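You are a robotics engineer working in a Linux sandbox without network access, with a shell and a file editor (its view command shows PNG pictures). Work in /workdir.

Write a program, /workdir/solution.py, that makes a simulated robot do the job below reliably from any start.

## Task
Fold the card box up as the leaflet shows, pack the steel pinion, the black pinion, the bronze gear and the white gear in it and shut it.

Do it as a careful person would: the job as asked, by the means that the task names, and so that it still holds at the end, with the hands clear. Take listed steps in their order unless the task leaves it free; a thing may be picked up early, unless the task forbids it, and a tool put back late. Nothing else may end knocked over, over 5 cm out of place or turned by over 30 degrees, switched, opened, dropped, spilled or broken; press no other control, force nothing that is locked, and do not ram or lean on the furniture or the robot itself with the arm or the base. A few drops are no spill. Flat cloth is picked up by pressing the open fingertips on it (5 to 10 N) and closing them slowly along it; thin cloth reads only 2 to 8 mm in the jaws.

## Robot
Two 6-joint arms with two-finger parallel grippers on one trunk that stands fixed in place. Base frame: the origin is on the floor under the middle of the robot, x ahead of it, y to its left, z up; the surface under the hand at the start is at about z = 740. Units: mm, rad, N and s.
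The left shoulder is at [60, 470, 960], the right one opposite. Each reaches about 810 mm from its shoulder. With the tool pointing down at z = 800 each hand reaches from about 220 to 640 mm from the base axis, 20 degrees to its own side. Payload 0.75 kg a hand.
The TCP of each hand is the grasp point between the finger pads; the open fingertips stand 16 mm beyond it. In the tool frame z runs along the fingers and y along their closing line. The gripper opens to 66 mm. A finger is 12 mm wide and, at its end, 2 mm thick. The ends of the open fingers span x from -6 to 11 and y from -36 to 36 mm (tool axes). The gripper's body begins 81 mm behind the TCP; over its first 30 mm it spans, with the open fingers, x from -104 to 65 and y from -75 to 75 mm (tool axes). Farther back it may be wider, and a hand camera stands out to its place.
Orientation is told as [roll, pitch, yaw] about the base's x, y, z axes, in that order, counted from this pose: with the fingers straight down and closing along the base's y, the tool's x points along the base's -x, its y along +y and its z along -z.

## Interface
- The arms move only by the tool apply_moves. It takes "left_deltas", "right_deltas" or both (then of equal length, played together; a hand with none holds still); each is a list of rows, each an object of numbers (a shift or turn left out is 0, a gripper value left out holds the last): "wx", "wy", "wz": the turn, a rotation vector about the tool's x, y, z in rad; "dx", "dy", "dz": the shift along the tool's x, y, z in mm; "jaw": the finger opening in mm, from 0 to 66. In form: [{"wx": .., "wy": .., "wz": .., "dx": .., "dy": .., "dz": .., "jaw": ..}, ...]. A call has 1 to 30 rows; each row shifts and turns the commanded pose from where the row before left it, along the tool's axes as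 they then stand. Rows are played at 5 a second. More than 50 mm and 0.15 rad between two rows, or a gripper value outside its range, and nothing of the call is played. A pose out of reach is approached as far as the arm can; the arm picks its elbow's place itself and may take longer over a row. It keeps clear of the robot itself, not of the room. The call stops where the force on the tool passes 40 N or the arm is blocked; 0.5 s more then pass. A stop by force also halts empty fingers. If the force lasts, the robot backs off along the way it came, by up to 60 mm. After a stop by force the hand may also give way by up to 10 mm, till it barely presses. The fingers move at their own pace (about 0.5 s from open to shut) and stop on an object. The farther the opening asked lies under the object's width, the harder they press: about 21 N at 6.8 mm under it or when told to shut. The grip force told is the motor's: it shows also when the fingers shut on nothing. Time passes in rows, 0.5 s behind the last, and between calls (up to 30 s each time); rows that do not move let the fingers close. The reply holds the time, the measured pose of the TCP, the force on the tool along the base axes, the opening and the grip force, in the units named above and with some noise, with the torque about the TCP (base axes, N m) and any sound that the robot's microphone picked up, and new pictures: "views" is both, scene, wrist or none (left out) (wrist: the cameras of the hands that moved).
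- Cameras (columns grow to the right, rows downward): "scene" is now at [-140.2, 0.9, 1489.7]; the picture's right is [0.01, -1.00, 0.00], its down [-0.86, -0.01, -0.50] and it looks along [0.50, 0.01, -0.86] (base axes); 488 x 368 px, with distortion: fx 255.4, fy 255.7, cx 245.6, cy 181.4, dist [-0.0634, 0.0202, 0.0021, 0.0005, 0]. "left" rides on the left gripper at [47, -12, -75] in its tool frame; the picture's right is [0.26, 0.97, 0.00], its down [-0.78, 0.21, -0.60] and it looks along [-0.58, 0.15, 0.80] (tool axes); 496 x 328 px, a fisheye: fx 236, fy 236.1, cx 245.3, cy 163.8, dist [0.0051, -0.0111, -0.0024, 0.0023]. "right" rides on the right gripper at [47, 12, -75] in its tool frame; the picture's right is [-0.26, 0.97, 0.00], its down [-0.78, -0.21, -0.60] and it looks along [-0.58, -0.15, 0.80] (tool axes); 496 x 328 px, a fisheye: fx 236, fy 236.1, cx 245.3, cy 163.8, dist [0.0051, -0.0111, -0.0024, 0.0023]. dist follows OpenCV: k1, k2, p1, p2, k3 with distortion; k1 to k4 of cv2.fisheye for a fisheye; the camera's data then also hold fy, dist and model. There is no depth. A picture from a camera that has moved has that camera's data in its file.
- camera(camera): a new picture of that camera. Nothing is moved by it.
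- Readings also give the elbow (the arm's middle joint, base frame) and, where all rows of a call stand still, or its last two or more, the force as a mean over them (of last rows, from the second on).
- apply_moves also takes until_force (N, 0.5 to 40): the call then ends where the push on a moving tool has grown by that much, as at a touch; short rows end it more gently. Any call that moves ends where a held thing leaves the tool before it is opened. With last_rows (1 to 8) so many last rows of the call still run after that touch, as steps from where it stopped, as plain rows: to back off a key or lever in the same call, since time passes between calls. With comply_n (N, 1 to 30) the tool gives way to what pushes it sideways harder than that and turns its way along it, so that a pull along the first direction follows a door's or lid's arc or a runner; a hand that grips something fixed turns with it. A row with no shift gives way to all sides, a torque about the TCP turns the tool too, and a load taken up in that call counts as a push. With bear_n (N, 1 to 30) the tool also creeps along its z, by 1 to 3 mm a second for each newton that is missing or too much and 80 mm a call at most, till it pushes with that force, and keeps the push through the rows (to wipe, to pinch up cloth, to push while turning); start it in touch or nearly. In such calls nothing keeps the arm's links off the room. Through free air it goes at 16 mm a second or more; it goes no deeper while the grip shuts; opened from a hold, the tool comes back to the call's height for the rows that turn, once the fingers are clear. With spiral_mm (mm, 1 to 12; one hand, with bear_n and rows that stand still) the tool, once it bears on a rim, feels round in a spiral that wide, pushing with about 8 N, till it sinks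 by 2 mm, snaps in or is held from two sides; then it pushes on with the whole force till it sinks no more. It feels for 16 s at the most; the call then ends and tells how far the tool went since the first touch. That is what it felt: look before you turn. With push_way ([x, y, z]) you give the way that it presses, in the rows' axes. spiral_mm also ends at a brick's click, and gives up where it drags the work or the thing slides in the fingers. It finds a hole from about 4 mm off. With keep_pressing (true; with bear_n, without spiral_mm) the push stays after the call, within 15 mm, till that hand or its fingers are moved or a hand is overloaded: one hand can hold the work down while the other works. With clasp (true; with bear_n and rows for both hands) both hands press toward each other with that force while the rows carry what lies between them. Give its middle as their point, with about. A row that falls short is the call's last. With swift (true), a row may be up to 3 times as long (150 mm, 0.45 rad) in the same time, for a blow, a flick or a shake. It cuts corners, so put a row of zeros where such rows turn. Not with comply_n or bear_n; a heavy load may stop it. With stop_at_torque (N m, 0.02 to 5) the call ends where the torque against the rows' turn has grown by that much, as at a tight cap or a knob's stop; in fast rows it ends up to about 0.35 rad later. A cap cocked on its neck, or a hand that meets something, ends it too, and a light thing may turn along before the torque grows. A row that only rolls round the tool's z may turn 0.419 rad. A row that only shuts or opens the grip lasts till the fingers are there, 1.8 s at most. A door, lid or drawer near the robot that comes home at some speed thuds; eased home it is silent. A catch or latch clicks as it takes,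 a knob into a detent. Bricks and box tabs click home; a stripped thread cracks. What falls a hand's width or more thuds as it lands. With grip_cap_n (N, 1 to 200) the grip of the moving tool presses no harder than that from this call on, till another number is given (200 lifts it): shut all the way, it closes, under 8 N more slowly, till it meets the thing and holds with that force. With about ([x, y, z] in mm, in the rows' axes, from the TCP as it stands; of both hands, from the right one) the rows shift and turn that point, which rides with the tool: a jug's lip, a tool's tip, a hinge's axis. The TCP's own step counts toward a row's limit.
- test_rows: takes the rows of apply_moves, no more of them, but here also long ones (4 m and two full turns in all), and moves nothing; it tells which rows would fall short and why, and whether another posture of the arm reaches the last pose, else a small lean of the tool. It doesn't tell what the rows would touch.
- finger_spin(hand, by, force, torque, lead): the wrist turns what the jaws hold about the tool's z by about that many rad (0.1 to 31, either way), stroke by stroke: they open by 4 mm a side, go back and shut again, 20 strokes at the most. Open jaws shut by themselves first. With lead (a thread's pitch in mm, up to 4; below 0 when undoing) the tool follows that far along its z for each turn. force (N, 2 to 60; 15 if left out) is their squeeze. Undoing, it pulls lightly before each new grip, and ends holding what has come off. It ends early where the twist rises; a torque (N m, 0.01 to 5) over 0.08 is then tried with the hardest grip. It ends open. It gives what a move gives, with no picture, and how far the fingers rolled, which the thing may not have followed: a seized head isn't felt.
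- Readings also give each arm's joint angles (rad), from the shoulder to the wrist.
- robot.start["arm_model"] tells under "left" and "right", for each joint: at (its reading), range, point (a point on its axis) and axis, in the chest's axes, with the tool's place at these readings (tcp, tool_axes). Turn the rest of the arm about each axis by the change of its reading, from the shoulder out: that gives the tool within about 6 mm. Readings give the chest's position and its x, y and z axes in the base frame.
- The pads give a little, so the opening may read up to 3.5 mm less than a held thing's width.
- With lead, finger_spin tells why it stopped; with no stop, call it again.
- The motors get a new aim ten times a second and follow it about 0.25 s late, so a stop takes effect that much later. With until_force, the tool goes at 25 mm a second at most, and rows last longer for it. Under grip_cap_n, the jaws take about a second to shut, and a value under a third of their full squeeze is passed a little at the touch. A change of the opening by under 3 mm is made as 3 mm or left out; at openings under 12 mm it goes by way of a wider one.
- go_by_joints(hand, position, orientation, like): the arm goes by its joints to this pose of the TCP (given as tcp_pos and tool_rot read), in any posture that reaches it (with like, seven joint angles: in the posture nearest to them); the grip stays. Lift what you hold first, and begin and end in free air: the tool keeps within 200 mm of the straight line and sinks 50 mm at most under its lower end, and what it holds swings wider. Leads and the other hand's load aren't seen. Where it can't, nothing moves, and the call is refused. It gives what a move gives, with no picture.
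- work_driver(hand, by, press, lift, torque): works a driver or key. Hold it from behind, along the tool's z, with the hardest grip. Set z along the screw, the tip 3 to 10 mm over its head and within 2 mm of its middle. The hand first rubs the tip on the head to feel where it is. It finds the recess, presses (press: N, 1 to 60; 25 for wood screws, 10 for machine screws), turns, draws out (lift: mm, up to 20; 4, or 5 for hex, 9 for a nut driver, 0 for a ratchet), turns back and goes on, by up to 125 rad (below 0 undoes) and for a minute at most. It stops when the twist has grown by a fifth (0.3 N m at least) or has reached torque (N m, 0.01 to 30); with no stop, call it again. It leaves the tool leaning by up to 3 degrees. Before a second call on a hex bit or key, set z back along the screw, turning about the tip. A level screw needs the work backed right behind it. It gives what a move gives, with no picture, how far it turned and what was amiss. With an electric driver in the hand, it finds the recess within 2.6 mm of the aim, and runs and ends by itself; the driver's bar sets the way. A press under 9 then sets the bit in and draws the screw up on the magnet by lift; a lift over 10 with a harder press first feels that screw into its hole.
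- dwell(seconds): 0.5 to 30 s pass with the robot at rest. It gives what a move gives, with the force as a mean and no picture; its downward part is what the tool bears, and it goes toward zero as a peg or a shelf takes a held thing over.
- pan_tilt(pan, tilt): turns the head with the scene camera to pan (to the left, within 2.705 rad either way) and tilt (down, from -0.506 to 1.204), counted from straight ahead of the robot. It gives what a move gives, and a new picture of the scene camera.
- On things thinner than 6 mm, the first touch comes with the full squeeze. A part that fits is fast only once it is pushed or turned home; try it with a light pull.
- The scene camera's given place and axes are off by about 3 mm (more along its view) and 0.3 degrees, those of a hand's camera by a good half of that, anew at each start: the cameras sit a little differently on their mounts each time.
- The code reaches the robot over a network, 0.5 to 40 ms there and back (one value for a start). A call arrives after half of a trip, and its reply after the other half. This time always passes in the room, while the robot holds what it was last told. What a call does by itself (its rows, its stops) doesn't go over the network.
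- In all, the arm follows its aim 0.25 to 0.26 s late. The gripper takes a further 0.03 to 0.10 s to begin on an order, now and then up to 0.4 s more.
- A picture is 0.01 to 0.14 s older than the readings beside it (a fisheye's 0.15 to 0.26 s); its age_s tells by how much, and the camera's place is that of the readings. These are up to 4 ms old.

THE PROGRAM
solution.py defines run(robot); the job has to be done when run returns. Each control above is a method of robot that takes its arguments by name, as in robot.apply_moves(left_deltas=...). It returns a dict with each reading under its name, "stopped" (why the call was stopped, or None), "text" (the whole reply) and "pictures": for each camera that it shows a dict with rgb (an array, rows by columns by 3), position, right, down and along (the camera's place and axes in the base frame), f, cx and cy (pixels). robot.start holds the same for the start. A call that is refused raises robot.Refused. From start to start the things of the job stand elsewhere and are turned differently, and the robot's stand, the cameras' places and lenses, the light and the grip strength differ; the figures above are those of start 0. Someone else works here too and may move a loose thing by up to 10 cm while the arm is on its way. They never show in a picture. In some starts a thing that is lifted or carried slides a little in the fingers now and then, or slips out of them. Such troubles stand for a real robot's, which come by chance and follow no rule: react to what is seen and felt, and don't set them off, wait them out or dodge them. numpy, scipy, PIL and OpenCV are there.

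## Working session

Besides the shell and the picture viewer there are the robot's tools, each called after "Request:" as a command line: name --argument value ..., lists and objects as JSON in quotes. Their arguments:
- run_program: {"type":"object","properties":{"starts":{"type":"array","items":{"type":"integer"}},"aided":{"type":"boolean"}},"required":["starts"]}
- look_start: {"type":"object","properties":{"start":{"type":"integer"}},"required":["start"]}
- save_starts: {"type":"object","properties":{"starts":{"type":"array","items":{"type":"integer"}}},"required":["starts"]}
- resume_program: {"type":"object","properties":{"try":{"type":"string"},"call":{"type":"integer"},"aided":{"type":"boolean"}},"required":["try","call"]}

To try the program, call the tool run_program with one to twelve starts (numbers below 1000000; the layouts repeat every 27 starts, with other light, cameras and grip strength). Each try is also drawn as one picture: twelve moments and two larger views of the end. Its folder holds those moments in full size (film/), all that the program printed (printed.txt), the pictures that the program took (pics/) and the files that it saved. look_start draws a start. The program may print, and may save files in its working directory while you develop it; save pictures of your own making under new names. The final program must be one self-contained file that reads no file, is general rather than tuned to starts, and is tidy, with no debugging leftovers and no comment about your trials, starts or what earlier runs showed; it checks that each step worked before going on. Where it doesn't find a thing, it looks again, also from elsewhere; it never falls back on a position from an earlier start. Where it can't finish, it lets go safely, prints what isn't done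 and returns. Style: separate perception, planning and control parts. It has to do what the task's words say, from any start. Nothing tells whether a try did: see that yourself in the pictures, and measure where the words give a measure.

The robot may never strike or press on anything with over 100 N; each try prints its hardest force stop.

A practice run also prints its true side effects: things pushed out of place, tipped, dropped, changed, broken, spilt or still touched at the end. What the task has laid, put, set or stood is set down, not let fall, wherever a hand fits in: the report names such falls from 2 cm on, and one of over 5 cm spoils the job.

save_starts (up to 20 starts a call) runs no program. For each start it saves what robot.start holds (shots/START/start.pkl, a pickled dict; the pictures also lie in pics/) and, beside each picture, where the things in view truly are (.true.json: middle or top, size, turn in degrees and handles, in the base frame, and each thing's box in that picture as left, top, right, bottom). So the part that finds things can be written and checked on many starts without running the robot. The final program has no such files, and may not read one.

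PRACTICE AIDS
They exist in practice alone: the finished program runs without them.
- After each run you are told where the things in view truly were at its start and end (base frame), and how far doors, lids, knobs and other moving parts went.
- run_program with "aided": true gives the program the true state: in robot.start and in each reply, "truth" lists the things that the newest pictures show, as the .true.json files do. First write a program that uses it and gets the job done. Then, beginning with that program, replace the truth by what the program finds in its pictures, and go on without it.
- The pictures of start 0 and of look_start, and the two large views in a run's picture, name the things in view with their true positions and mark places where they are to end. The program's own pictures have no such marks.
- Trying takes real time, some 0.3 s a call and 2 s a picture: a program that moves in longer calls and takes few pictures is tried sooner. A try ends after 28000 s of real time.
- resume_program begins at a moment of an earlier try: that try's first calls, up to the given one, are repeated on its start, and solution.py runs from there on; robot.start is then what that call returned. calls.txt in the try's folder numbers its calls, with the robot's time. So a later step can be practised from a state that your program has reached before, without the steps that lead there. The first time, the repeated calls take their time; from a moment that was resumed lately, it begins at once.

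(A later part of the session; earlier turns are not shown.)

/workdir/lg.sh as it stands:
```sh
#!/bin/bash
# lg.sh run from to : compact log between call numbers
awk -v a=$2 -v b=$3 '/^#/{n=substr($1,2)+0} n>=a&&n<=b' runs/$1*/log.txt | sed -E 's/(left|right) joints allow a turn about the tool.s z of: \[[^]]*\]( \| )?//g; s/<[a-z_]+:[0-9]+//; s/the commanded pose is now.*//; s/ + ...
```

Request:
run_program --starts '[1,5,11,20,3,8,14,24]' --aided true

```text
start 1: the program ran to its end; ended at 1144 s after 582 calls; force stops 3, the hardest at 50 N; side effects: none; picture: runs/063_start1/film.png
truly, at the start (base frame, mm): card box middle [321.0, 70.0, 741.0], turned 18.0 degrees; steel pinion middle [481.0, 185.0, 749.0], turned -8.0 degrees; card box inside top [321.0, 72.0, 743.0], turned 18.0 degrees; black pinion middle [557.0, 154.0, 749.0], turned 122.0 degrees; bronze gear middle [533.0, 44.0, 749.0], turned -7.0 degrees; white gear middle [500.0, -116.0, 749.0], turned 119.0 degrees; card box right lid wing middle [349.0, 304.0, 741.0], turned to 0.0 degrees (shut 90.0, open 0.0); card box wall top middle [363.0, -62.0, 741.0], turned to -0.0 degrees (shut 90.0, open 0.0); card box front wall middle [354.0, -33.0, 741.0], turned to -0.0 degrees (shut 90.0, open 0.0); card box right back ear middle [392.0, 205.0, 741.0], turned to 0.0 degrees (shut 90.0, open 0.0); card box inner wall middle [372.0, -90.0, 741.0], turned to -0.0 degrees (shut 90.0, open 0.0); card box left front ear middle [251.0, -65.0, 741.0], turned to -0.0 degrees (shut 90.0, open 0.0); card box right front ear middle [457.0, 0.0, 741.0], turned to -0.0 degrees (shut 90.0, open 0.0); card box left side middle [218.0, 37.0, 741.0], turned to -0.0 degrees (shut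 90.0, open 0.0); card box right side middle [424.0, 103.0, 741.0], turned to -0.0 degrees (shut 90.0, open 0.0); card box lid middle [257.0, 271.0, 741.0], turned to 0.0 degrees (shut 90.0, open 0.0)
truly, at the end (base frame, mm): card box middle [351.0, 4.0, 741.0], turned 0.0 degrees; steel pinion middle [381.0, 40.0, 752.0], turned -10.0 degrees; card box inside top [351.0, 6.0, 743.0], turned 0.0 degrees; black pinion middle [320.0, 36.0, 752.0], turned 133.0 degrees; bronze gear middle [317.0, -19.0, 752.0], turned -3.0 degrees; white gear middle [384.0, -22.0, 752.0], turned 120.0 degrees; card box lid flap middle [350.0, 256.0, 876.0], turned to 62.6 degrees (shut 90.0, open 0.0); card box left lid wing middle [272.0, 185.0, 832.0], turned to 85.3 degrees (shut 90.0, open 0.0); card box lid middle [350.0, 194.0, 813.0], turned to -0.4 degrees (shut 90.0, open 0.0); card box right lid wing middle [429.0, 186.0, 832.0], turned to 85.6 degrees (shut 90.0, open 0.0); card box back wall middle [351.0, 108.0, 756.0], turned to 33.6 degrees (shut 90.0, open 0.0)
truly, parts that move: card box right lid wing turns from 90 (shut) to 0 (open) degrees: 0 at the start, 0 to 148.8 on the way, 85.6 at the end; card box wall top turns from 90 (shut) to 0 (open) degrees: -0 at the start, -0.4 to 97.8 on the way, 92.7 at the end; card box front wall turns from 90 (shut) to 0 (open) degrees: -0 at the start, -0.1 to 90.6 on the way, 89.5 at the end; card box right back ear turns from 90 (shut) to 0 (open) degrees: 0 at the start, -71.7 to 146 on the way, 86 at the end; card box inner wall turns from 90 (shut) to 0 (open) degrees: -0 at the start, -0 to 98.7 on the way, 86.5 at the end; card box left front ear turns from 90 (shut) to 0 (open) degrees: -0 at the start, -52.2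 to 147.3 on the way, 89.6 at the end; card box right front ear turns from 90 (shut) to 0 (open) degrees: -0 at the start, -71.8 to 145.8 on the way, 89.6 at the end; card box left side turns from 90 (shut) to 0 (open) degrees: -0 at the start, -0 to 153.1 on the way, 90.2 at the end
setting the gears aside: no gear is in the fingers
shutting the lid: stopped in row 10 (left hand): the force on the tool passed its limit at 50 N (the readings are from after the stop); the commanded pose is now the measured one
shutting the lid: stopped in row 10 (left hand): the force on the tool passed its limit at 46 N (the readings are from after the stop); the commanded pose is now the measured one
shutting the lid: stopped in row 10 (left hand): the force on the tool passed its limit at 47 N (the readings are from after the stop); the commanded pose is now the measured one
stopped at shutting the lid
calls 582 pics 86 t 1144 real 927 {'the gears aside': 5, 'the gears': 4, 'the lid': 4}

start 5: the program ran to its end; ended at 1154 s after 601 calls; force stops 3, the hardest at 50 N; side effects: none; picture: runs/063_start5/film.png
truly, at the start (base frame, mm): card box middle [311.0, -100.0, 741.0], turned -23.0 degrees; steel pinion middle [533.0, 129.0, 749.0], turned 155.0 degrees; card box inside top [312.0, -99.0, 743.0], turned -23.0 degrees; black pinion middle [576.0, -1.0, 749.0], turned -48.0 degrees; bronze gear middle [578.0, -96.0, 749.0], turned 164.0 degrees; white gear middle [574.0, -184.0, 749.0], turned -124.0 degrees; card box right front ear middle [368.0, -242.0, 741.0], turned to -0.0 degrees (shut 90.0, open 0.0); card box left lid wing middle [306.0, 135.0, 741.0], turned to 0.0 degrees (shut 90.0, open 0.0); card box lid middle [394.0, 94.0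, 741.0], turned to 0.0 degrees (shut 90.0, open 0.0); card box right side middle [411.0, -143.0, 741.0], turned to -0.0 degrees (shut 90.0, open 0.0); card box front wall middle [269.0, -200.0, 741.0], turned to -0.0 degrees (shut 90.0, open 0.0); card box wall top middle [257.0, -227.0, 741.0], turned to -0.0 degrees (shut 90.0, open 0.0); card box left back ear middle [254.0, 41.0, 741.0], turned to 0.0 degrees (shut 90.0, open 0.0); card box back wall middle [354.0, -1.0, 741.0], turned to -0.0 degrees (shut 90.0, open 0.0); card box inner wall middle [245.0, -255.0, 741.0], turned to -0.0 degrees (shut 90.0, open 0.0); card box lid flap middle [433.0, 184.0, 741.0], turned to 0.0 degrees (shut 90.0, open 0.0)
truly, at the end (base frame, mm): card box middle [353.0, 12.0, 741.0], turned 1.0 degrees; steel pinion middle [319.0, 46.0, 752.0], turned 160.0 degrees; card box inside top [353.0, 14.0, 743.0], turned 1.0 degrees; black pinion middle [385.0, 46.0, 752.0], turned -45.0 degrees; bronze gear middle [390.0, -11.0, 752.0], turned 173.0 degrees; white gear middle [319.0, -11.0, 752.0], turned -133.0 degrees; card box lid flap middle [348.0, 254.0, 888.0], turned to 61.3 degrees (shut 90.0, open 0.0); card box lid middle [349.0, 198.0, 819.0], turned to 2.8 degrees (shut 90.0, open 0.0); card box left lid wing middle [271.0, 186.0, 837.0], turned to 86.3 degrees (shut 90.0, open 0.0); card box right lid wing middle [428.0, 189.0, 837.0], turned to 85.8 degrees (shut 90.0, open 0.0); card box back wall middle [351.0, 116.0, 757.0], turned to 35.1 degrees (shut 90.0, open 0.0)
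truly, parts that move: card box right front ear turns from 90 (shut) to 0 (open) degrees: -0 at the start, -43.3 to 146.8 on the way, 89.6 at the end; card box left lid wing turns from 90 (shut) to 0 (open) degrees: 0 at the start, 0 to 147 on the way, 86.3 at the end; card box lid turns from 90 (shut) to 0 (open) degrees: 0 at the start, -2.4 to 20.9 on the way, 2.8 at the end; card box right side turns from 90 (shut) to 0 (open) degrees: -0 at the start, -0 to 150.2 on the way, 90 at the end; card box front wall turns from 90 (shut) to 0 (open) degrees: -0 at the start, -0.1 to 90.5 on the way, 89.5 at the end; card box wall top turns from 90 (shut) to 0 (open) degrees: -0 at the start, -0.2 to 97.7 on the way, 93.3 at the end; card box left back ear turns from 90 (shut) to 0 (open) degrees: 0 at the start, -56.3 to 147.3 on the way, 86.8 at the end; card box back wall turns from 90 (shut) to 0 (open) degrees: -0 at the start, -0.6 to 90.5 on the way, 35.1 at the end
setting the gears aside: stopped in row 4 (right hand): the held thing left the tool; the commanded pose is now the measured one
shutting the lid: stopped in row 10 (left hand): the force on the tool passed its limit at 50 N (the readings are from after the stop); the commanded pose is now the measured one
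shutting the lid: stopped in row 11 (left hand): the force on the tool passed its limit at 48 N (the readings are from after the stop); the commanded pose is now the measured one
shutting the lid: stopped in row 11 (left hand): the force on the tool passed its limit at 45 N (the readings are from after the stop); the commanded pose is now the measured one
stopped at shutting the lid
calls 601 pics 86 t 1154 real 885 {'the gears aside': 5, 'the gears': 4, 'the lid': 4}

start 11: the program ran to its end; ended at 1125 s after 577 calls; force stops 3, the hardest at 42 N; side effects: none; picture: runs/063_start11/film.png
truly, at the start (base frame, mm): card box middle [342.0, -103.0, 741.0], turned 9.0 degrees; steel pinion middle [508.0, 215.0, 749.0], turned -77.0 degrees; card box inside top [342.0, -101.0, 743.0], turned 9.0 degrees; black pinion middle [473.0, 148.0, 749.0], turned -107.0 degrees; bronze gear middle [500.0, -1.0, 749.0], turned -25.0 degrees; white gear middle [521.0, -77.0, 749.0], turned 4.0 degrees; card box lid middle [308.0, 105.0, 741.0], turned to 0.0 degrees (shut 90.0, open 0.0); card box lid flap middle [291.0, 202.0, 741.0], turned to 0.0 degrees (shut 90.0, open 0.0); card box right lid wing middle [403.0, 125.0, 741.0], turned to 0.0 degrees (shut 90.0, open 0.0); card box left side middle [235.0, -121.0, 741.0], turned to -0.0 degrees (shut 90.0, open 0.0); card box left lid wing middle [211.0, 93.0, 741.0], turned to 0.0 degrees (shut 90.0, open 0.0); card box back wall middle [324.0, 4.0, 741.0], turned to -0.0 degrees (shut 90.0, open 0.0); card box left back ear middle [218.0, -15.0, 741.0], turned to 0.0 degrees (shut 90.0, open 0.0); card box right back ear middle [431.0, 21.0, 741.0], turned to 0.0 degrees (shut 90.0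, open 0.0); card box left front ear middle [253.0, -227.0, 741.0], turned to -0.0 degrees (shut 90.0, open 0.0); card box front wall middle [360.0, -210.0, 741.0], turned to -0.0 degrees (shut 90.0, open 0.0)
truly, at the end (base frame, mm): card box middle [361.0, 4.0, 741.0], turned 0.0 degrees; steel pinion middle [327.0, -18.0, 752.0], turned -75.0 degrees; card box inside top [361.0, 6.0, 743.0], turned 0.0 degrees; black pinion middle [329.0, 40.0, 752.0], turned -101.0 degrees; bronze gear middle [394.0, 35.0, 752.0], turned -26.0 degrees; white gear middle [393.0, -19.0, 752.0], turned 3.0 degrees; card box lid flap middle [361.0, 243.0, 891.0], turned to 62.4 degrees (shut 90.0, open 0.0); card box lid middle [361.0, 189.0, 821.0], turned to 5.3 degrees (shut 90.0, open 0.0); card box left lid wing middle [283.0, 178.0, 838.0], turned to 86.1 degrees (shut 90.0, open 0.0); card box right lid wing middle [440.0, 178.0, 838.0], turned to 85.4 degrees (shut 90.0, open 0.0); card box back wall middle [361.0, 108.0, 757.0], turned to 34.5 degrees (shut 90.0, open 0.0)
truly, parts that move: card box lid turns from 90 (shut) to 0 (open) degrees: 0 at the start, -1.9 to 20 on the way, 5.3 at the end; card box lid flap turns from 90 (shut) to 0 (open) degrees: 0 at the start, -31.2 to 107.3 on the way, 62.4 at the end; card box right lid wing turns from 90 (shut) to 0 (open) degrees: 0 at the start, -0.3 to 148.7 on the way, 85.4 at the end; card box left side turns from 90 (shut) to 0 (open) degrees: -0 at the start, -0 to 153.9 on the way, 89.9 at the end; card box left lid wing turns from 90 (shut) to 0 (open) degrees: 0 at the start, -0.6 to 148.4 on the way, 86.1 at the end; card box back wall turns from 90 (shut) to 0 (open) degrees: -0 at the start, -0.4 to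 90.5 on the way, 34.5 at the end; card box left back ear turns from 90 (shut) to 0 (open) degrees: 0 at the start, -55.2 to 147.9 on the way, 87.3 at the end; card box right back ear turns from 90 (shut) to 0 (open) degrees: 0 at the start, -55.1 to 145.8 on the way, 85.7 at the end
shutting the lid: stopped in row 11 (left hand): the force on the tool passed its limit at 40 N (the readings are from after the stop); the commanded pose is now the measured one
shutting the lid: stopped in row 11 (left hand): the force on the tool passed its limit at 40 N (the readings are from after the stop); the commanded pose is now the measured one
shutting the lid: stopped in row 11 (left hand): the force on the tool passed its limit at 42 N (the readings are from after the stop); the commanded pose is now the measured one
stopped at shutting the lid
calls 577 pics 84 t 1125 real 913 {'the gears aside': 4, 'the gears': 4, 'the lid': 4}

start 20: the program ran to its end; ended at 1158 s after 607 calls; force stops 3, the hardest at 40 N; side effects: none; picture: runs/063_start20/film.png
truly, at the start (base frame, mm): card box middle [339.0, -81.0, 741.0], turned 1.0 degrees; steel pinion middle [497.0, 198.0, 749.0], turned 14.0 degrees; card box inside top [339.0, -79.0, 743.0], turned 1.0 degrees; black pinion middle [498.0, 93.0, 749.0], turned -64.0 degrees; bronze gear middle [505.0, -22.0, 749.0], turned -8.0 degrees; white gear middle [534.0, -116.0, 749.0], turned -58.0 degrees; card box lid flap middle [334.0, 229.0, 741.0], turned to 0.0 degrees (shut 90.0, open 0.0); card box lid middle [336.0, 131.0, 741.0], turned to 0.0 degrees (shut 90.0, open 0.0); card box right lid wing middle [433.0, 136.0, 741.0], turned to 0.0 degrees (shut 90.0, open 0.0); card box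 left lid wing middle [238.0, 132.0, 741.0], turned to 0.0 degrees (shut 90.0, open 0.0); card box front wall middle [341.0, -189.0, 741.0], turned to -0.0 degrees (shut 90.0, open 0.0); card box back wall middle [337.0, 28.0, 741.0], turned to -0.0 degrees (shut 90.0, open 0.0); card box wall top middle [341.0, -219.0, 741.0], turned to -0.0 degrees (shut 90.0, open 0.0); card box right back ear middle [445.0, 29.0, 741.0], turned to 0.0 degrees (shut 90.0, open 0.0); card box left side middle [231.0, -82.0, 741.0], turned to -0.0 degrees (shut 90.0, open 0.0); card box right side middle [447.0, -79.0, 741.0], turned to -0.0 degrees (shut 90.0, open 0.0)
truly, at the end (base frame, mm): card box middle [356.0, 8.0, 741.0], turned 0.0 degrees; steel pinion middle [326.0, 38.0, 752.0], turned 17.0 degrees; card box inside top [356.0, 10.0, 743.0], turned 0.0 degrees; black pinion middle [385.0, 39.0, 752.0], turned -59.0 degrees; bronze gear middle [390.0, -19.0, 752.0], turned -7.0 degrees; white gear middle [325.0, -17.0, 752.0], turned -55.0 degrees; card box lid flap middle [355.0, 241.0, 896.0], turned to 62.0 degrees (shut 90.0, open 0.0); card box lid middle [355.0, 190.0, 823.0], turned to 7.5 degrees (shut 90.0, open 0.0); card box left lid wing middle [277.0, 178.0, 840.0], turned to 85.5 degrees (shut 90.0, open 0.0); card box right lid wing middle [434.0, 179.0, 840.0], turned to 85.4 degrees (shut 90.0, open 0.0); card box back wall middle [356.0, 111.0, 757.0], turned to 34.7 degrees (shut 90.0, open 0.0)
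truly, parts that move: card box lid flap turns from 90 (shut) to 0 (open) degrees: 0 at the start, -30.3 to 106.5 on the way, 62 at the end; card box lid turns from 90 (shut) to 0 (open) degrees: 0 at the start, -1.9 to 21.4 on the way, 7.5 at the end; card box right lid wing turns from 90 (shut) to 0 (open) degrees: 0 at the start, -0.1 to 148.5 on the way, 85.4 at the end; card box left lid wing turns from 90 (shut) to 0 (open) degrees: 0 at the start, -0.5 to 147.7 on the way, 85.5 at the end; card box front wall turns from 90 (shut) to 0 (open) degrees: -0 at the start, -0.1 to 90.5 on the way, 89.5 at the end; card box back wall turns from 90 (shut) to 0 (open) degrees: -0 at the start, -1.5 to 90.5 on the way, 34.7 at the end; card box wall top turns from 90 (shut) to 0 (open) degrees: -0 at the start, -0.3 to 97.6 on the way, 93.5 at the end; card box right back ear turns from 90 (shut) to 0 (open) degrees: 0 at the start, -40.3 to 146.1 on the way, 86.1 at the end
setting the gears aside: stopped in row 6 (left hand): the held thing left the tool; the commanded pose is now the measured one
packing the gears: no gear is in the fingers
shutting the lid: stopped in row 11 (left hand): the force on the tool passed its limit at 40 N (the readings are from after the stop); the commanded pose is now the measured one
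shutting the lid: stopped in row 11 (left hand): the force on the tool passed its limit at 40 N (the readings are from after the stop); the commanded pose is now the measured one
shutting the lid: stopped in row 11 (left hand): the force on the tool passed its limit at 40 N (the readings are from after the stop); the commanded pose is now the measured one
stopped at shutting the lid
calls 607 pics 86 t 1158 real 922 {'the gears aside': 5, 'the gears': 5, 'the lid': 4}

start 3: the program ran to its end; ended at 1179 s after 604 calls; force stops 3, the hardest at 40 N; side effects: none; picture: runs/063_start3/film.png
truly, at the start (base frame, mm): card box middle [270.0, 21.0, 741.0], turned -7.0 degrees; steel pinion middle [547.0, 135.0, 749.0], turned -158.0 degrees; card box inside top [271.0, 22.0, 743.0], turned -7.0 degrees; black pinion middle [518.0, 214.0, 749.0], turned -46.0 degrees; bronze gear middle [522.0, 19.0, 749.0], turned -79.0 degrees; white gear middle [442.0, -157.0, 749.0], turned 41.0 degrees; card box right lid wing middle [393.0, 222.0, 741.0], turned to 0.0 degrees (shut 90.0, open 0.0); card box lid middle [296.0, 230.0, 741.0], turned to 0.0 degrees (shut 90.0, open 0.0); card box right back ear middle [391.0, 114.0, 741.0], turned to 0.0 degrees (shut 90.0, open 0.0); card box back wall middle [284.0, 128.0, 741.0], turned to -0.0 degrees (shut 90.0, open 0.0); card box lid flap middle [308.0, 328.0, 741.0], turned to 0.0 degrees (shut 90.0, open 0.0); card box left lid wing middle [200.0, 245.0, 741.0], turned to 0.0 degrees (shut 90.0, open 0.0); card box front wall middle [257.0, -87.0, 741.0], turned to -0.0 degrees (shut 90.0, open 0.0); card box wall top middle [254.0, -116.0, 741.0], turned to -0.0 degrees (shut 90.0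, open 0.0); card box inner wall middle [250.0, -146.0, 741.0], turned to -0.0 degrees (shut 90.0, open 0.0); card box left back ear middle [176.0, 140.0, 741.0], turned to 0.0 degrees (shut 90.0, open 0.0)
truly, at the end (base frame, mm): card box middle [360.0, 14.0, 741.0], turned 1.0 degrees; steel pinion middle [391.0, 50.0, 752.0], turned -160.0 degrees; card box inside top [360.0, 15.0, 743.0], turned 1.0 degrees; black pinion middle [327.0, -12.0, 752.0], turned -39.0 degrees; bronze gear middle [328.0, 48.0, 752.0], turned -79.0 degrees; white gear middle [391.0, -8.0, 752.0], turned 43.0 degrees; card box lid flap middle [356.0, 247.0, 897.0], turned to 61.0 degrees (shut 90.0, open 0.0); card box lid middle [357.0, 195.0, 824.0], turned to 6.3 degrees (shut 90.0, open 0.0); card box left lid wing middle [278.0, 183.0, 841.0], turned to 85.1 degrees (shut 90.0, open 0.0); card box right lid wing middle [435.0, 185.0, 841.0], turned to 85.9 degrees (shut 90.0, open 0.0); card box back wall middle [358.0, 117.0, 757.0], turned to 35.9 degrees (shut 90.0, open 0.0)
truly, parts that move: card box right lid wing turns from 90 (shut) to 0 (open) degrees: 0 at the start, 0 to 148 on the way, 85.9 at the end; card box lid turns from 90 (shut) to 0 (open) degrees: 0 at the start, -1.7 to 19.9 on the way, 6.3 at the end; card box right back ear turns from 90 (shut) to 0 (open) degrees: 0 at the start, -68 to 144.7 on the way, 85.7 at the end; card box back wall turns from 90 (shut) to 0 (open) degrees: -0 at the start, -0.4 to 90.5 on the way, 35.9 at the end; card box lid flap turns from 90 (shut) to 0 (open) degrees: 0 at the start, -28.4 to 105.8 on the way, 61 at the end; card box left lid wing turns from 90 (shut) to 0 (open) degrees: 0 at the start, 0 to 146.4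 on the way, 85.1 at the end; card box front wall turns from 90 (shut) to 0 (open) degrees: -0 at the start, -0.2 to 90.5 on the way, 89.5 at the end; card box wall top turns from 90 (shut) to 0 (open) degrees: -0 at the start, -0.2 to 97.5 on the way, 93.2 at the end
setting the gears aside: no gear is in the fingers
shutting the lid: stopped in row 11 (left hand): the force on the tool passed its limit at 40 N (the readings are from after the stop); the commanded pose is now the measured one
shutting the lid: stopped in row 11 (left hand): the force on the tool passed its limit at 40 N (the readings are from after the stop); the commanded pose is now the measured one
shutting the lid: stopped in row 11 (left hand): the force on the tool passed its limit at 40 N (the readings are from after the stop); the commanded pose is now the measured one
stopped at shutting the lid
calls 604 pics 88 t 1179 real 895 {'the gears aside': 5, 'the gears': 4, 'the lid': 4}

start 8: the program ran to its end; ended at 825 s after 424 calls; force stops 0; side effects: none; picture: runs/063_start8/film.png
truly, at the start (base frame, mm): card box middle [297.0, -62.0, 741.0], turned 2.0 degrees; steel pinion middle [549.0, 44.0, 749.0], turned -165.0 degrees; card box inside top [297.0, -60.0, 743.0], turned 2.0 degrees; black pinion middle [475.0, 0.0, 749.0], turned 10.0 degrees; bronze gear middle [437.0, -300.0, 749.0], turned 117.0 degrees; white gear middle [511.0, -140.0, 749.0], turned 42.0 degrees; card box right front ear middle [409.0, -165.0, 741.0], turned to -0.0 degrees (shut 90.0, open 0.0); card box right back ear middle [400.0, 50.0, 741.0], turned to 0.0 degrees (shut 90.0, open 0.0); card box back wall middle [292.0, 47.0, 741.0], turned to -0.0 degrees (shut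 90.0, open 0.0); card box inner wall middle [304.0, -229.0, 741.0], turned to -0.0 degrees (shut 90.0, open 0.0); card box wall top middle [303.0, -200.0, 741.0], turned to -0.0 degrees (shut 90.0, open 0.0); card box front wall middle [301.0, -170.0, 741.0], turned to -0.0 degrees (shut 90.0, open 0.0); card box right lid wing middle [385.0, 157.0, 741.0], turned to 0.0 degrees (shut 90.0, open 0.0); card box lid middle [288.0, 150.0, 741.0], turned to 0.0 degrees (shut 90.0, open 0.0); card box right side middle [405.0, -57.0, 741.0], turned to -0.0 degrees (shut 90.0, open 0.0); card box left back ear middle [185.0, 41.0, 741.0], turned to 0.0 degrees (shut 90.0, open 0.0)
truly, at the end (base frame, mm): card box middle [379.0, 28.0, 741.0], turned 0.0 degrees; steel pinion middle [557.0, 489.0, 749.0], turned -165.0 degrees; card box inside top [379.0, 30.0, 743.0], turned 0.0 degrees; black pinion middle [552.0, -431.0, 749.0], turned 6.0 degrees; bronze gear middle [460.0, -330.0, 749.0], turned 121.0 degrees; white gear middle [561.0, -496.0, 749.0], turned 43.0 degrees; card box lid flap middle [377.0, 338.0, 742.0], turned to 0.2 degrees (shut 90.0, open 0.0); card box left lid wing middle [280.0, 243.0, 742.0], turned to 0.2 degrees (shut 90.0, open 0.0); card box lid middle [378.0, 240.0, 742.0], turned to -0.1 degrees (shut 90.0, open 0.0); card box right lid wing middle [475.0, 243.0, 742.0], turned to 0.2 degrees (shut 90.0, open 0.0); card box back wall middle [378.0, 137.0, 742.0], turned to 0.1 degrees (shut 90.0, open 0.0); card box left back ear middle [326.0, 108.0, 768.0], turned to 86.2 degrees (shut 90.0, open 0.0)
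truly, parts that move: card box right front ear turns from 90 (shut) to 0 (open) degrees: -0 at the start, -50 to 146.3 on the way, 86.3 at the end; card box right back ear turns from 90 (shut) to 0 (open) degrees: 0 at the start, -49.9 to 145.5 on the way, 85.7 at the end; card box back wall turns from 90 (shut) to 0 (open) degrees: -0 at the start, -1.8 to 0.2 on the way, 0.1 at the end; card box inner wall turns from 90 (shut) to 0 (open) degrees: -0 at the start, -0 to 109.2 on the way, 60.7 at the end; card box wall top turns from 90 (shut) to 0 (open) degrees: -0 at the start, -0.2 to 97.7 on the way, 50.9 at the end; card box front wall turns from 90 (shut) to 0 (open) degrees: -0 at the start, -0.1 to 90.6 on the way, 28.2 at the end; card box right lid wing turns from 90 (shut) to 0 (open) degrees: 0 at the start, 0 to 0.3 on the way, 0.2 at the end; card box lid turns from 90 (shut) to 0 (open) degrees: 0 at the start, -0.4 to 0.1 on the way, -0.1 at the end
setting the gears aside: stopped in row 5 (right hand): the held thing left the tool; the commanded pose is now the measured one
stopped at rolling the inner wall over
calls 424 pics 64 t 824 real 667 {'the gears aside': 4, 'the inner wall over': 4}

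start 14: the program ran to its end; ended at 1146 s after 601 calls; force stops 3, the hardest at 59 N; side effects: none; picture: runs/063_start14/film.png
truly, at the start (base frame, mm): card box middle [350.0, -101.0, 741.0], turned 4.0 degrees; steel pinion middle [574.0, 145.0, 749.0], turned -79.0 degrees; card box inside top [350.0, -99.0, 743.0], turned 4.0 degrees; black pinion middle [527.0, 24.0, 749.0], turned 175.0 degrees; bronze gear middle [590.0, -94.0, 749.0], turned -72.0 degrees; white gear middle [546.0, -251.0, 749.0], turned -40.0 degrees; card box front wall middle [357.0, -209.0, 741.0], turned to -0.0 degrees (shut 90.0, open 0.0); card box wall top middle [359.0, -239.0, 741.0], turned to -0.0 degrees (shut 90.0, open 0.0); card box inner wall middle [361.0, -268.0, 741.0], turned to -0.0 degrees (shut 90.0, open 0.0); card box right front ear middle [465.0, -202.0, 741.0], turned to -0.0 degrees (shut 90.0, open 0.0); card box left front ear middle [249.0, -215.0, 741.0], turned to -0.0 degrees (shut 90.0, open 0.0); card box right side middle [458.0, -94.0, 741.0], turned to -0.0 degrees (shut 90.0, open 0.0); card box left side middle [242.0, -108.0, 741.0], turned to -0.0 degrees (shut 90.0, open 0.0); card box left lid wing middle [239.0, 107.0, 741.0], turned to 0.0 degrees (shut 90.0, open 0.0); card box left back ear middle [235.0, -1.0, 741.0], turned to 0.0 degrees (shut 90.0, open 0.0); card box lid middle [337.0, 110.0, 741.0], turned to 0.0 degrees (shut 90.0, open 0.0)
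truly, at the end (base frame, mm): card box middle [359.0, 20.0, 741.0], turned 1.0 degrees; steel pinion middle [327.0, 54.0, 752.0], turned -78.0 degrees; card box inside top [359.0, 21.0, 743.0], turned 1.0 degrees; black pinion middle [389.0, 55.0, 752.0], turned 169.0 degrees; bronze gear middle [392.0, -6.0, 752.0], turned -74.0 degrees; white gear middle [328.0, -7.0, 752.0], turned -42.0 degrees; card box lid flap middle [356.0, 272.0, 875.0], turned to 63.0 degrees (shut 90.0, open 0.0); card box left lid wing middle [279.0, 201.0, 831.0], turned to 86.4 degrees (shut 90.0, open 0.0); card box lid middle [357.0, 210.0, 812.0], turned to -0.4 degrees (shut 90.0, open 0.0); card box right lid wing middle [436.0, 203.0, 831.0], turned to 85.3 degrees (shut 90.0, open 0.0); card box back wall middle [358.0, 123.0, 756.0], turned to 33.2 degrees (shut 90.0, open 0.0)
truly, parts that move: card box front wall turns from 90 (shut) to 0 (open) degrees: -0 at the start, -0.2 to 90.5 on the way, 89.5 at the end; card box wall top turns from 90 (shut) to 0 (open) degrees: -0 at the start, -0.2 to 97.5 on the way, 93.4 at the end; card box inner wall turns from 90 (shut) to 0 (open) degrees: -0 at the start, -0 to 98.6 on the way, 85.8 at the end; card box right front ear turns from 90 (shut) to 0 (open) degrees: -0 at the start, -70.8 to 146.9 on the way, 89.6 at the end; card box left front ear turns from 90 (shut) to 0 (open) degrees: -0 at the start, -67.7 to 147.4 on the way, 89.6 at the end; card box right side turns from 90 (shut) to 0 (open) degrees: -0 at the start, -0 to 158.5 on the way, 89.9 at the end; card box left side turns from 90 (shut) to 0 (open) degrees: -0 at the start, -0 to 157.6 on the way, 89.9 at the end; card box left lid wing turns from 90 (shut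) to 0 (open) degrees: 0 at the start, 0 to 147.4 on the way, 86.4 at the end
setting the gears aside: no gear is in the fingers
shutting the lid: stopped in row 9 (left hand): the force on the tool passed its limit at 46 N (the readings are from after the stop); the commanded pose is now the measured one
shutting the lid: stopped in row 10 (left hand): the force on the tool passed its limit at 58 N (the readings are from after the stop); the commanded pose is now the measured one
shutting the lid: stopped in row 10 (left hand): the force on the tool passed its limit at 59 N (the readings are from after the stop); the commanded pose is now the measured one
stopped at shutting the lid
calls 601 pics 84 t 1146 real 916 {'the gears aside': 5, 'the gears': 4, 'the lid': 4}

start 24: the program ran to its end; ended at 1150 s after 590 calls; force stops 3, the hardest at 43 N; side effects: none; picture: runs/063_start24/film.png
truly, at the start (base frame, mm): card box middle [358.0, -7.0, 741.0], turned 32.0 degrees; steel pinion middle [533.0, 53.0, 749.0], turned -85.0 degrees; card box inside top [357.0, -6.0, 743.0], turned 32.0 degrees; black pinion middle [582.0, -14.0, 749.0], turned -164.0 degrees; bronze gear middle [559.0, -129.0, 749.0], turned 18.0 degrees; white gear middle [465.0, -240.0, 749.0], turned -149.0 degrees; card box back wall middle [301.0, 85.0, 741.0], turned to -0.0 degrees (shut 90.0, open 0.0); card box right back ear middle [393.0, 141.0, 741.0], turned to 0.0 degrees (shut 90.0, open 0.0); card box lid middle [247.0, 172.0, 741.0], turned to -0.0 degrees (shut 90.0, open 0.0); card box right lid wing middle [328.0, 226.0, 741.0], turned to 0.0 degrees (shut 90.0, open 0.0); card box right side middle [450.0, 49.0, 741.0], turned to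 -0.0 degrees (shut 90.0, open 0.0); card box inner wall middle [446.0, -150.0, 741.0], turned to -0.0 degrees (shut 90.0, open 0.0); card box left back ear middle [210.0, 27.0, 741.0], turned to 0.0 degrees (shut 90.0, open 0.0); card box left front ear middle [322.0, -156.0, 741.0], turned to -0.0 degrees (shut 90.0, open 0.0); card box wall top middle [430.0, -125.0, 741.0], turned to -0.0 degrees (shut 90.0, open 0.0); card box left lid wing middle [162.0, 124.0, 741.0], turned to 0.0 degrees (shut 90.0, open 0.0)
truly, at the end (base frame, mm): card box middle [355.0, 0.0, 741.0], turned 1.0 degrees; steel pinion middle [388.0, 31.0, 752.0], turned -86.0 degrees; card box inside top [355.0, 2.0, 743.0], turned 1.0 degrees; black pinion middle [390.0, -17.0, 752.0], turned -156.0 degrees; bronze gear middle [323.0, -26.0, 752.0], turned 17.0 degrees; white gear middle [327.0, 32.0, 752.0], turned -147.0 degrees; card box lid flap middle [352.0, 254.0, 873.0], turned to 63.2 degrees (shut 90.0, open 0.0); card box lid middle [353.0, 192.0, 810.0], turned to 0.3 degrees (shut 90.0, open 0.0); card box left lid wing middle [274.0, 183.0, 830.0], turned to 86.0 degrees (shut 90.0, open 0.0); card box right lid wing middle [431.0, 185.0, 830.0], turned to 85.8 degrees (shut 90.0, open 0.0)
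truly, parts that move: card box back wall turns from 90 (shut) to 0 (open) degrees: -0 at the start, -1.4 to 90.5 on the way, 32 at the end; card box right back ear turns from 90 (shut) to 0 (open) degrees: 0 at the start, -36.8 to 146.1 on the way, 86.1 at the end; card box lid turns from 90 (shut) to 0 (open) degrees: -0 at the start, -6.3 to 21.3 on the way, 0.3 at the end; card box right lid wing turns from 90 (shut) to 0 (open) degrees: 0 at the start, 0 to 148.4 on the way, 85.8 at the end; card box right side turns from 90 (shut) to 0 (open) degrees: -0 at the start, -0 to 149 on the way, 90 at the end; card box inner wall turns from 90 (shut) to 0 (open) degrees: -0 at the start, -0 to 98.5 on the way, 85.8 at the end; card box left back ear turns from 90 (shut) to 0 (open) degrees: 0 at the start, -59.9 to 147 on the way, 86.7 at the end; card box left front ear turns from 90 (shut) to 0 (open) degrees: -0 at the start, -59.9 to 147.6 on the way, 89.6 at the end
shutting the lid: stopped in row 10 (left hand): the force on the tool passed its limit at 43 N (the readings are from after the stop); the commanded pose is now the measured one
shutting the lid: stopped in row 10 (left hand): the force on the tool passed its limit at 42 N (the readings are from after the stop); the commanded pose is now the measured one
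shutting the lid: stopped in row 10 (left hand): the force on the tool passed its limit at 42 N (the readings are from after the stop); the commanded pose is now the measured one
stopped at shutting the lid
calls 590 pics 84 t 1150 real 884 {'the gears aside': 4, 'the gears': 4, 'the lid': 4}
```

```bash
cd /workdir
grep -n "==" runs/063_start1/log.txt | head -40; ./lg.sh 063_start1/../063_start1 0 0; awk '/shutting the lid/{f=1} f' runs/063_start1/log.txt | head -30 | cut -c1-220
```

```text
52:== 50 t83 folding the near side up
53:== 50 t83 setting the gears aside
71:== 66 t110 setting the gears aside
88:== 81 t132 setting the gears aside
105:== 96 t156 setting the gears aside
117:== 105 t172 setting the gears aside
201:== 184 t321 folding the far side up
255:== 235 t422 folding the front ears in
305:== 282 t527 folding the back ears in
354:== 328 t632 raising the front wall
401:== 373 t703 locking the front wall
402:== 373 t703 rolling the inner wall over
437:== 405 t778 raising the back wall
460:== 426 t823 folding the near wing
484:== 448 t877 folding the far wing
505:== 467 t924 folding the flap
526:== 486 t968 packing the gears
544:== 502 t994 packing the gears
562:== 518 t1021 packing the gears
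579:== 533 t1047 packing the gears
597:== 549 t1073 shutting the lid
611:== 560 t1096 shutting the lid
625:== 571 t1120 shutting the lid
639:== 582 t1144 shutting the lid
641:== 582 t1144 end
== 549 t1073 shutting the lid
#550 approach:1139<shut:1558  L(-8,258,26) e(-6,33,20) F(4,2,-0) j55 R(-15,-228,97) e(-17,-113,17) F(7,3,-5) j7  stopped in row 10 (left hand): the force on the tool passed its limit at 50 N (the readings are from after 
!!  stopped in row 10 (left hand): the force on the tool passed its limit at 50 N (the readings are from after the stop); the commanded pose is now the measured one
#551 let_go:1173<close:1047  L(-8,258,26) e(0,0,0) F(4,-1,-0) j55  
#552 let_go:1175<close:1047  L(-53,511,175) e(-1,-1,5) F(10,1,0) j66  
#553 let_go:1173<close:1047  R(-17,-234,98) e(-2,-6,1) F(5,3,-4) j21  
#554 let_go:1175<close:1047  R(-57,-533,179) e(-1,-5,9) F(1,1,-7) j66  
#555 let_go:1177<close:1047 go_by_joints  
#556 let_go:1177<close:1047 go_by_joints  
#557 look:1122<close:1047 pic scene  
#558 inspect:1112<look:1132  R(-121,-46,127) e(0,-1,-3) F(0,-6,2) j66  
#559 inspect:1112<look:1132 pic right  
#560 inspect:1113<look:1132  R(-58,-527,168) e(-2,1,-2) F(-8,0,-3) j66  
   LOOK (357,8,0.8) err(1.3,-0.1,0.7) Fr=90 Rim=89[-3] In=90[+4] Bk=33 Lid=1 Fl=62 fS=91 fW=88 fB=89[+3] fF=83[-7?] nS=90 nW=86 nB=88 nF=87 
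== 560 t1096 shutting the lid
#561 approach:1139<shut:1558  L(-7,261,25) e(-5,37,19) F(2,2,3) j55 R(-16,-233,99) e(-17,-117,19) F(8,4,-5) j6  stopped in row 10 (left hand): the force on the tool passed its limit at 46 N (the readings are from after t
!!  stopped in row 10 (left hand): the force on the tool passed its limit at 46 N (the readings are from after the stop); the commanded pose is now the measured one
#562 let_go:1173<close:1047  L(-7,261,25) e(0,0,0) F(4,-1,-2) j55  
#563 let_go:1175<close:1047  L(-52,512,173) e(0,0,3) F(10,1,-2) j66  
#564 let_go:1173<close:1047  R(-18,-236,99) e(-2,-3,0) F(5,3,-5) j20  
#565 let_go:1175<close:1047  R(-58,-531,177) e(-1,-3,7) F(2,0,-8) j66  
#566 let_go:1177<close:1047 go_by_joints  
#567 let_go:1177<close:1047 go_by_joints  
#568 look:1122<close:1047 pic scene  
#569 inspect:1112<look:1132  R(-122,-47,128) e(-1,-1,-2) F(-2,-12,-0) j66  
#570 inspect:1112<look:1132 pic right  
#571 inspect:1113<look:1132  R(-57,-526,168) e(-1,2,-2) F(-8,2,-3) j66  
   LOOK (357,8,0.8) err(1.1,-0.3,0.7) Fr=90 Rim=89[-3] In=90[+4] Bk=33 Fl=63 fS=91 fW=88 fB=89[+3] fF=83[-7?] nS=90 nW=86 nB=88 nF=87 
== 571 t1120 shutting the lid
#572 approach:1139<shut:1558  L(-6,258,26) e(-4,35,20) F(1,0,3) j58 R(-16,-234,98) e(-18,-119,18) F(7,4,-6) j6  stopped in row 10 (left hand): the force on the tool passed its limit at 47 N (the readings are from after t
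```

View /workdir/runs/063_start1/film.png

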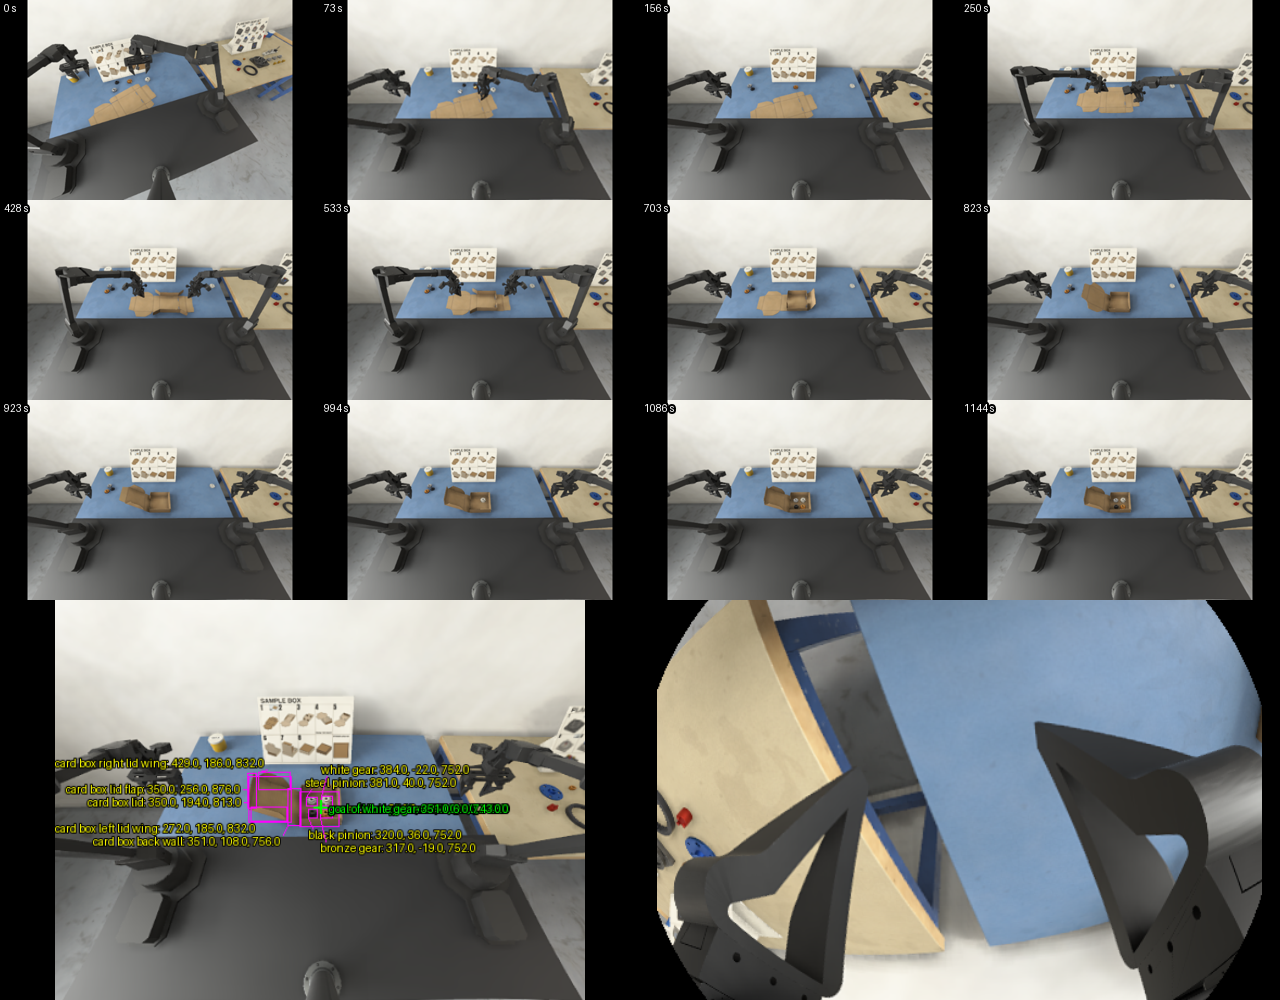

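```bash
cd /workdir && cat dev/e13.py; ls runs/053*; cat runs/053*/printed.txt | cut -c1-240 | head -70
```

```text
HIDE={n for n in PANELS if 'side' in n or 'ear' in n or n in('front','rim','inner')}
G=[]
def flap(F,upto=110):
    rig=F.rig; box=F.box; a0=box.angles
    def grip(phi,jaw,d=24):
        b=box.folded({'flap':phi,'back':a0['back']-np.interp(phi,(40,upto),(0,9)),'lid':a0['lid']-np.interp(phi,(40,upto),(0,7))}); P=b.panel_frames()['flap']
        lam=np.radians(np.interp(phi,(20,upto),(0,25)))
        z=-P[:3,:3]@(EY*np.cos(lam)-EX*np.sin(lam)); y=P[:3,2]*-1
        st=at(box,apply(P,(0,287.4+d,1.45)),np.array([np.cross(y,z),y,z]).T,jaw=jaw)
        if DRY: G.append((phi,round(min(v.min() for k,v in panel_gap(b,apply(st.pose,hand_cloud(4))).items() if k!='flap'))))
        return st
    p0=a0['flap']
    rig.go({'left':[grip(p0+15,50,85),grip(p0,50)]},within=3); F.note('near')
    rig.play({'left':[Step(jaw=0)]},rest=3); rig.picture('scene'); F.note('grip','left')
    for b0,b1 in ((p0,50),(50,upto)):
        rig.play({'left':[grip(a,0) for a in np.linspace(b0,b1,7)[1:]]},150,rest=1); rig.picture('scene'); F.note('twist','left')
    rig.wait(6)
    rig.play({'left':[grip(a,0) for a in np.linspace(upto,64,5)[1:]]},200)
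    rig.play({'left':[grip(64,30),grip(64,30),grip(64,30,85)]},150)
    rig.go({'left':[at(box,(0,300,230),attitude(0,-5,-30)),at(box,(0,330,170),attitude(0,-5,-40))]})
    F.look({'flap':65}); F.note('flap'); F.mark('flap')

def behind(box,b,l,s,jaw,gap=0,lean=42,push=FREE):
    L=box.folded({'back':b,'lid':l}).panel_frames()['lid']
    return at(box,apply(L,(0,134.6+s,-gap)),attitude(0,-5,-lean),-EY,jaw,push)
def crease(F):
    rig=F.rig; box=F.box; b0,l0=box.angles['back'],box.angles['lid']
    rig.go({'left':[behind(box,b0,l0,200,10,55,55),behind(box,b0,l0,115,10,35,55)]},within=4); F.look(); F.note('behind')
    for ps in (((b0,l0,115,10,0,55),(55,16,115,10,0,50),(68,24,115,10,0,45)),((72,42,115,10,0,40),)):
        rig.play({'left':[behind(box,*p) for p in ps]},120,rest=1); F.look({'back':ps[-1][0],'lid':ps[-1][1]}); F.note('push','left',-EY)
    rig.wait(5)
    rig.play({'left':[behind(box,60,32,115,10,0,45),behind(box,46,24,115,10,10,50),behind(box,46,24,115,10,70,50)]},150)
    h=leaning('right',26)
    rig.play({'right':[Step(push=FREE),at(box,(0,-20,80),h),at(box,(0,-130,100),attitude(-45,-5,35))]},150); rig.wait(1); F.look({'back':46,'lid':24}); F.note('creased'); F.mark('creased')
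def shut(F):
    rig=F.rig; box=F.box; b0,l0=box.angles['back'],box.angles['lid']
    stop=attitude(0,-5,45)
    rig.go({'right':[at(box,(0,-115,80),stop,EY,0),at(box,(0,-95,42),stop,EY,0),at(box,(0,-83,42),stop,EY,0)],'left':[behind(box,b0,l0,70,56,45,60),behind(box,b0,l0,40,56,12,60)]},within=2); F.look(); F.note('ready','left',-EY)
    def corner(l,s=45,r=40,push=FREE):
        P=box.folded({'back':90,'lid':l}).panel_frames()
        I=apply(P['lid'],(0,134.6+s,0)); O=apply(P['back'],(0,81.5+r,0)); c=I-O
        return at(box,I,attitude(0,-5,-np.degrees(np.arctan2(c[2],-c[1]))),-EY,np.linalg.norm(c),push)
    rig.play({'left':[behind(box,b,l0+(b-b0)*12/(90-b0),40+(b-b0)*4/(90-b0),56,0,60) for b in np.linspace(b0,88,5)]},70,rest=1); F.look({'back':90,'lid':l0+12}); F.note('up','left',-EY)
    for l in (max(l0+13,40),50,57,64):
        rig.play({'left':[corner(l,push=-8*EY)],'right':[Step(push=7*EY)]},40,rest=1); F.look({'lid':l}); F.note('lower','left',-EY)
    rig.play({'left':[Step(push=FREE)],'right':[Step(push=FREE),at(box,(0,-125,70),stop,EY,0)]},100); F.look(); F.note('unstop','left',-EY)
    F.mark('lowered')
    box=F.box
    def straddle(l,phi,gap=0,s=116,d=28):
        P=box.folded({'back':90,'lid':l,'flap':phi}).panel_frames()
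        I=apply(P['lid'],(0,134.6+s,-gap)); O=apply(P['flap'],(0,287.4+d,-gap)); c=I-O
        return at(box,I,attitude(0,-5,np.degrees(np.arctan2(c[2],c[1]))),EY,min(OPEN,np.linalg.norm(c)))
    rig.go({'right':[at(box,(0,-120,170),attitude(0,-5,10)),straddle(64,60,25),straddle(64,60,6)]},within=3); F.look(); F.note('over','right',EY)
    for ps in (((66,65),),((66,80),(67,95),(68,110)),((73,110),(77,108))):
        rig.play({'right':[straddle(*p) for p in ps]},40,rest=2); F.look({'lid':ps[-1][0],'flap':ps[-1][1]}); rig.picture('right'); F.note('tuck','right',EY)
    F.mark('tucked')
    top=lambda l,lean,jaw,push=FREE: at(box,apply(box.folded({'back':90,'lid':l}).panel_frames()['lid'],(0,134.6+116,0)),attitude(0,-5,lean),EY,jaw,push)
    rig.play({'right':[top(77,22,56),top(77,4,56),top(78,4,10),top(90,4,10,-15*EZ)]},40,rest=2); F.look({'lid':90,'flap':90}); F.note('pressed','right',EY)
    rig.wait(6)
    rig.go({'left':[frame(position=(0,60,50))@rig.arms['left'].target]}); F.release('right',80); F.look(); F.note('free'); rig.wait(20); F.look(); F.note('later'); F.mark('shut')

def script(F):
    rig=F.rig
    if DRY:
        F.look({**{n:90 for n in HIDE},'back':36,'lid':7,'flap':61,'near wing':85,'far wing':85},(372,14,0))
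        rig.go({'right':[at(F.box,(0,10,3),leaning('right',26),jaw=0)],'left':[at(F.box,(0,330,170),attitude(0,0,-40))]}); rig.log=[]
    crease(F); shut(F)
calls.txt
film
film.png
pics
printed.txt
solution.py
state_creased.pkl
state_end.pkl
state_lowered.pkl
state_shut.pkl
state_tucked.pkl
#294 behind  box(373,19,741|-1.0 t0) ~Bk=39 Lid=7 Fl=61 ~fW=85
#296 push L[  1 100 166] e[1 2 0] F[-8  6  1] j10 box(373,19,741|-1.1 t0) Bk=76 Lid=13 Fl=61 fW=85
#298 push L[  3  56 157] e[ 3  3 -0] F[-9  9  2] j10 box(373,19,741|-1.1 t0) Bk=90 Lid=16 Fl=61 fW=85
#303 creased  box(373,18,741|-1.1 t0) Bk=42 Lid=8 Fl=61 fW=85
== state creased at call 303
#307 ready L[ -1 154  59] e[-0 -0  0] F[-4  2 -3] j56 box(374,21,741|-1.1 t0) Bk=44 Lid=8 ~Fl=61 fW=85
#309 up L[-1 74 97] e[2 3 0] F[-8  6  5] j56 box(375,17,741|-1.8 t0) Bk=90 Lid=13 ~Fl=61 fW=85
#311 lower L[-2 52 92] e[-1 -1  3] F[-9 11  6] j56 box(373,18,743|-1.8 t1) Bk=90 Lid=40 ~Fl=61 fW=85
#313 lower L[-2 46 88] e[-1 -2  3] F[ 1  5 -5] j56 box(373,17,742|-1.8 t0) Bk=90 Lid=49 Fl=61 ~fW=85
#315 lower L[-2 43 84] e[-1 -2  4] F[-0  5 -5] j56 box(373,17,742|-2.1 t0) Bk=90 Lid=54 Fl=61 ~fW=85
#317 lower L[-1 40 79] e[-1 -2  4] F[-0  6 -4] j54 box(373,17,741|-2.1 t0) Bk=90 Lid=61 Fl=61 ~fW=85
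#319 unstop L[-1 41 80] e[-0 -1  4] F[ 1 -0 -6] j53 box(373,17,741|-2.1 t0) Bk=90 Lid=60 Fl=61 ~fW=85
== state lowered at call 319
#321 over R[ -2 -21 115] e[-0 -2  2] F[2 3 4] j66 box(374,17,741|-2.4 t0) Bk=90 Lid=61 Fl=61 fW=87
#324 tuck R[ -2 -25 102] e[-0 -2 -1] F[10 11 -1] j56 box(374,16,741|-2.0 t0) Bk=90 Lid=68 Fl=63 fW=87
#327 tuck R[ -2 -32  97] e[ 1 -6 -2] F[11  8 -2] j40 box(376,18,742|-2.4 t0) Bk=90 Lid=73 Fl=96 fW=87
#330 tuck R[ -1 -35  91] e[ 3 -2  9] F[ 2 -0  5] j40 box(377,19,742|-2.5 t0) Bk=89 Lid=75 Fl=97 fW=87
== state tucked at call 330
#332 pressed R[ -8 -37  53] e[-2 -3 -3] F[ 6 10 20] j9 box(379,16,741|-1.7 t0) Bk=88 Lid=95 Fl=85 ~fW=87
#336 free  box(378,15,741|-1.4 t0) Bk=88 Lid=95 Fl=85 fW=88
#338 later  box(378,15,741|-1.4 t0) Bk=88 Lid=95 Fl=85 fW=88
== state shut at call 338
#341 end  box(378,15,741|-1.4 t0) Bk=88 Lid=95 Fl=85 ~fW=88
== state end at call 341
```

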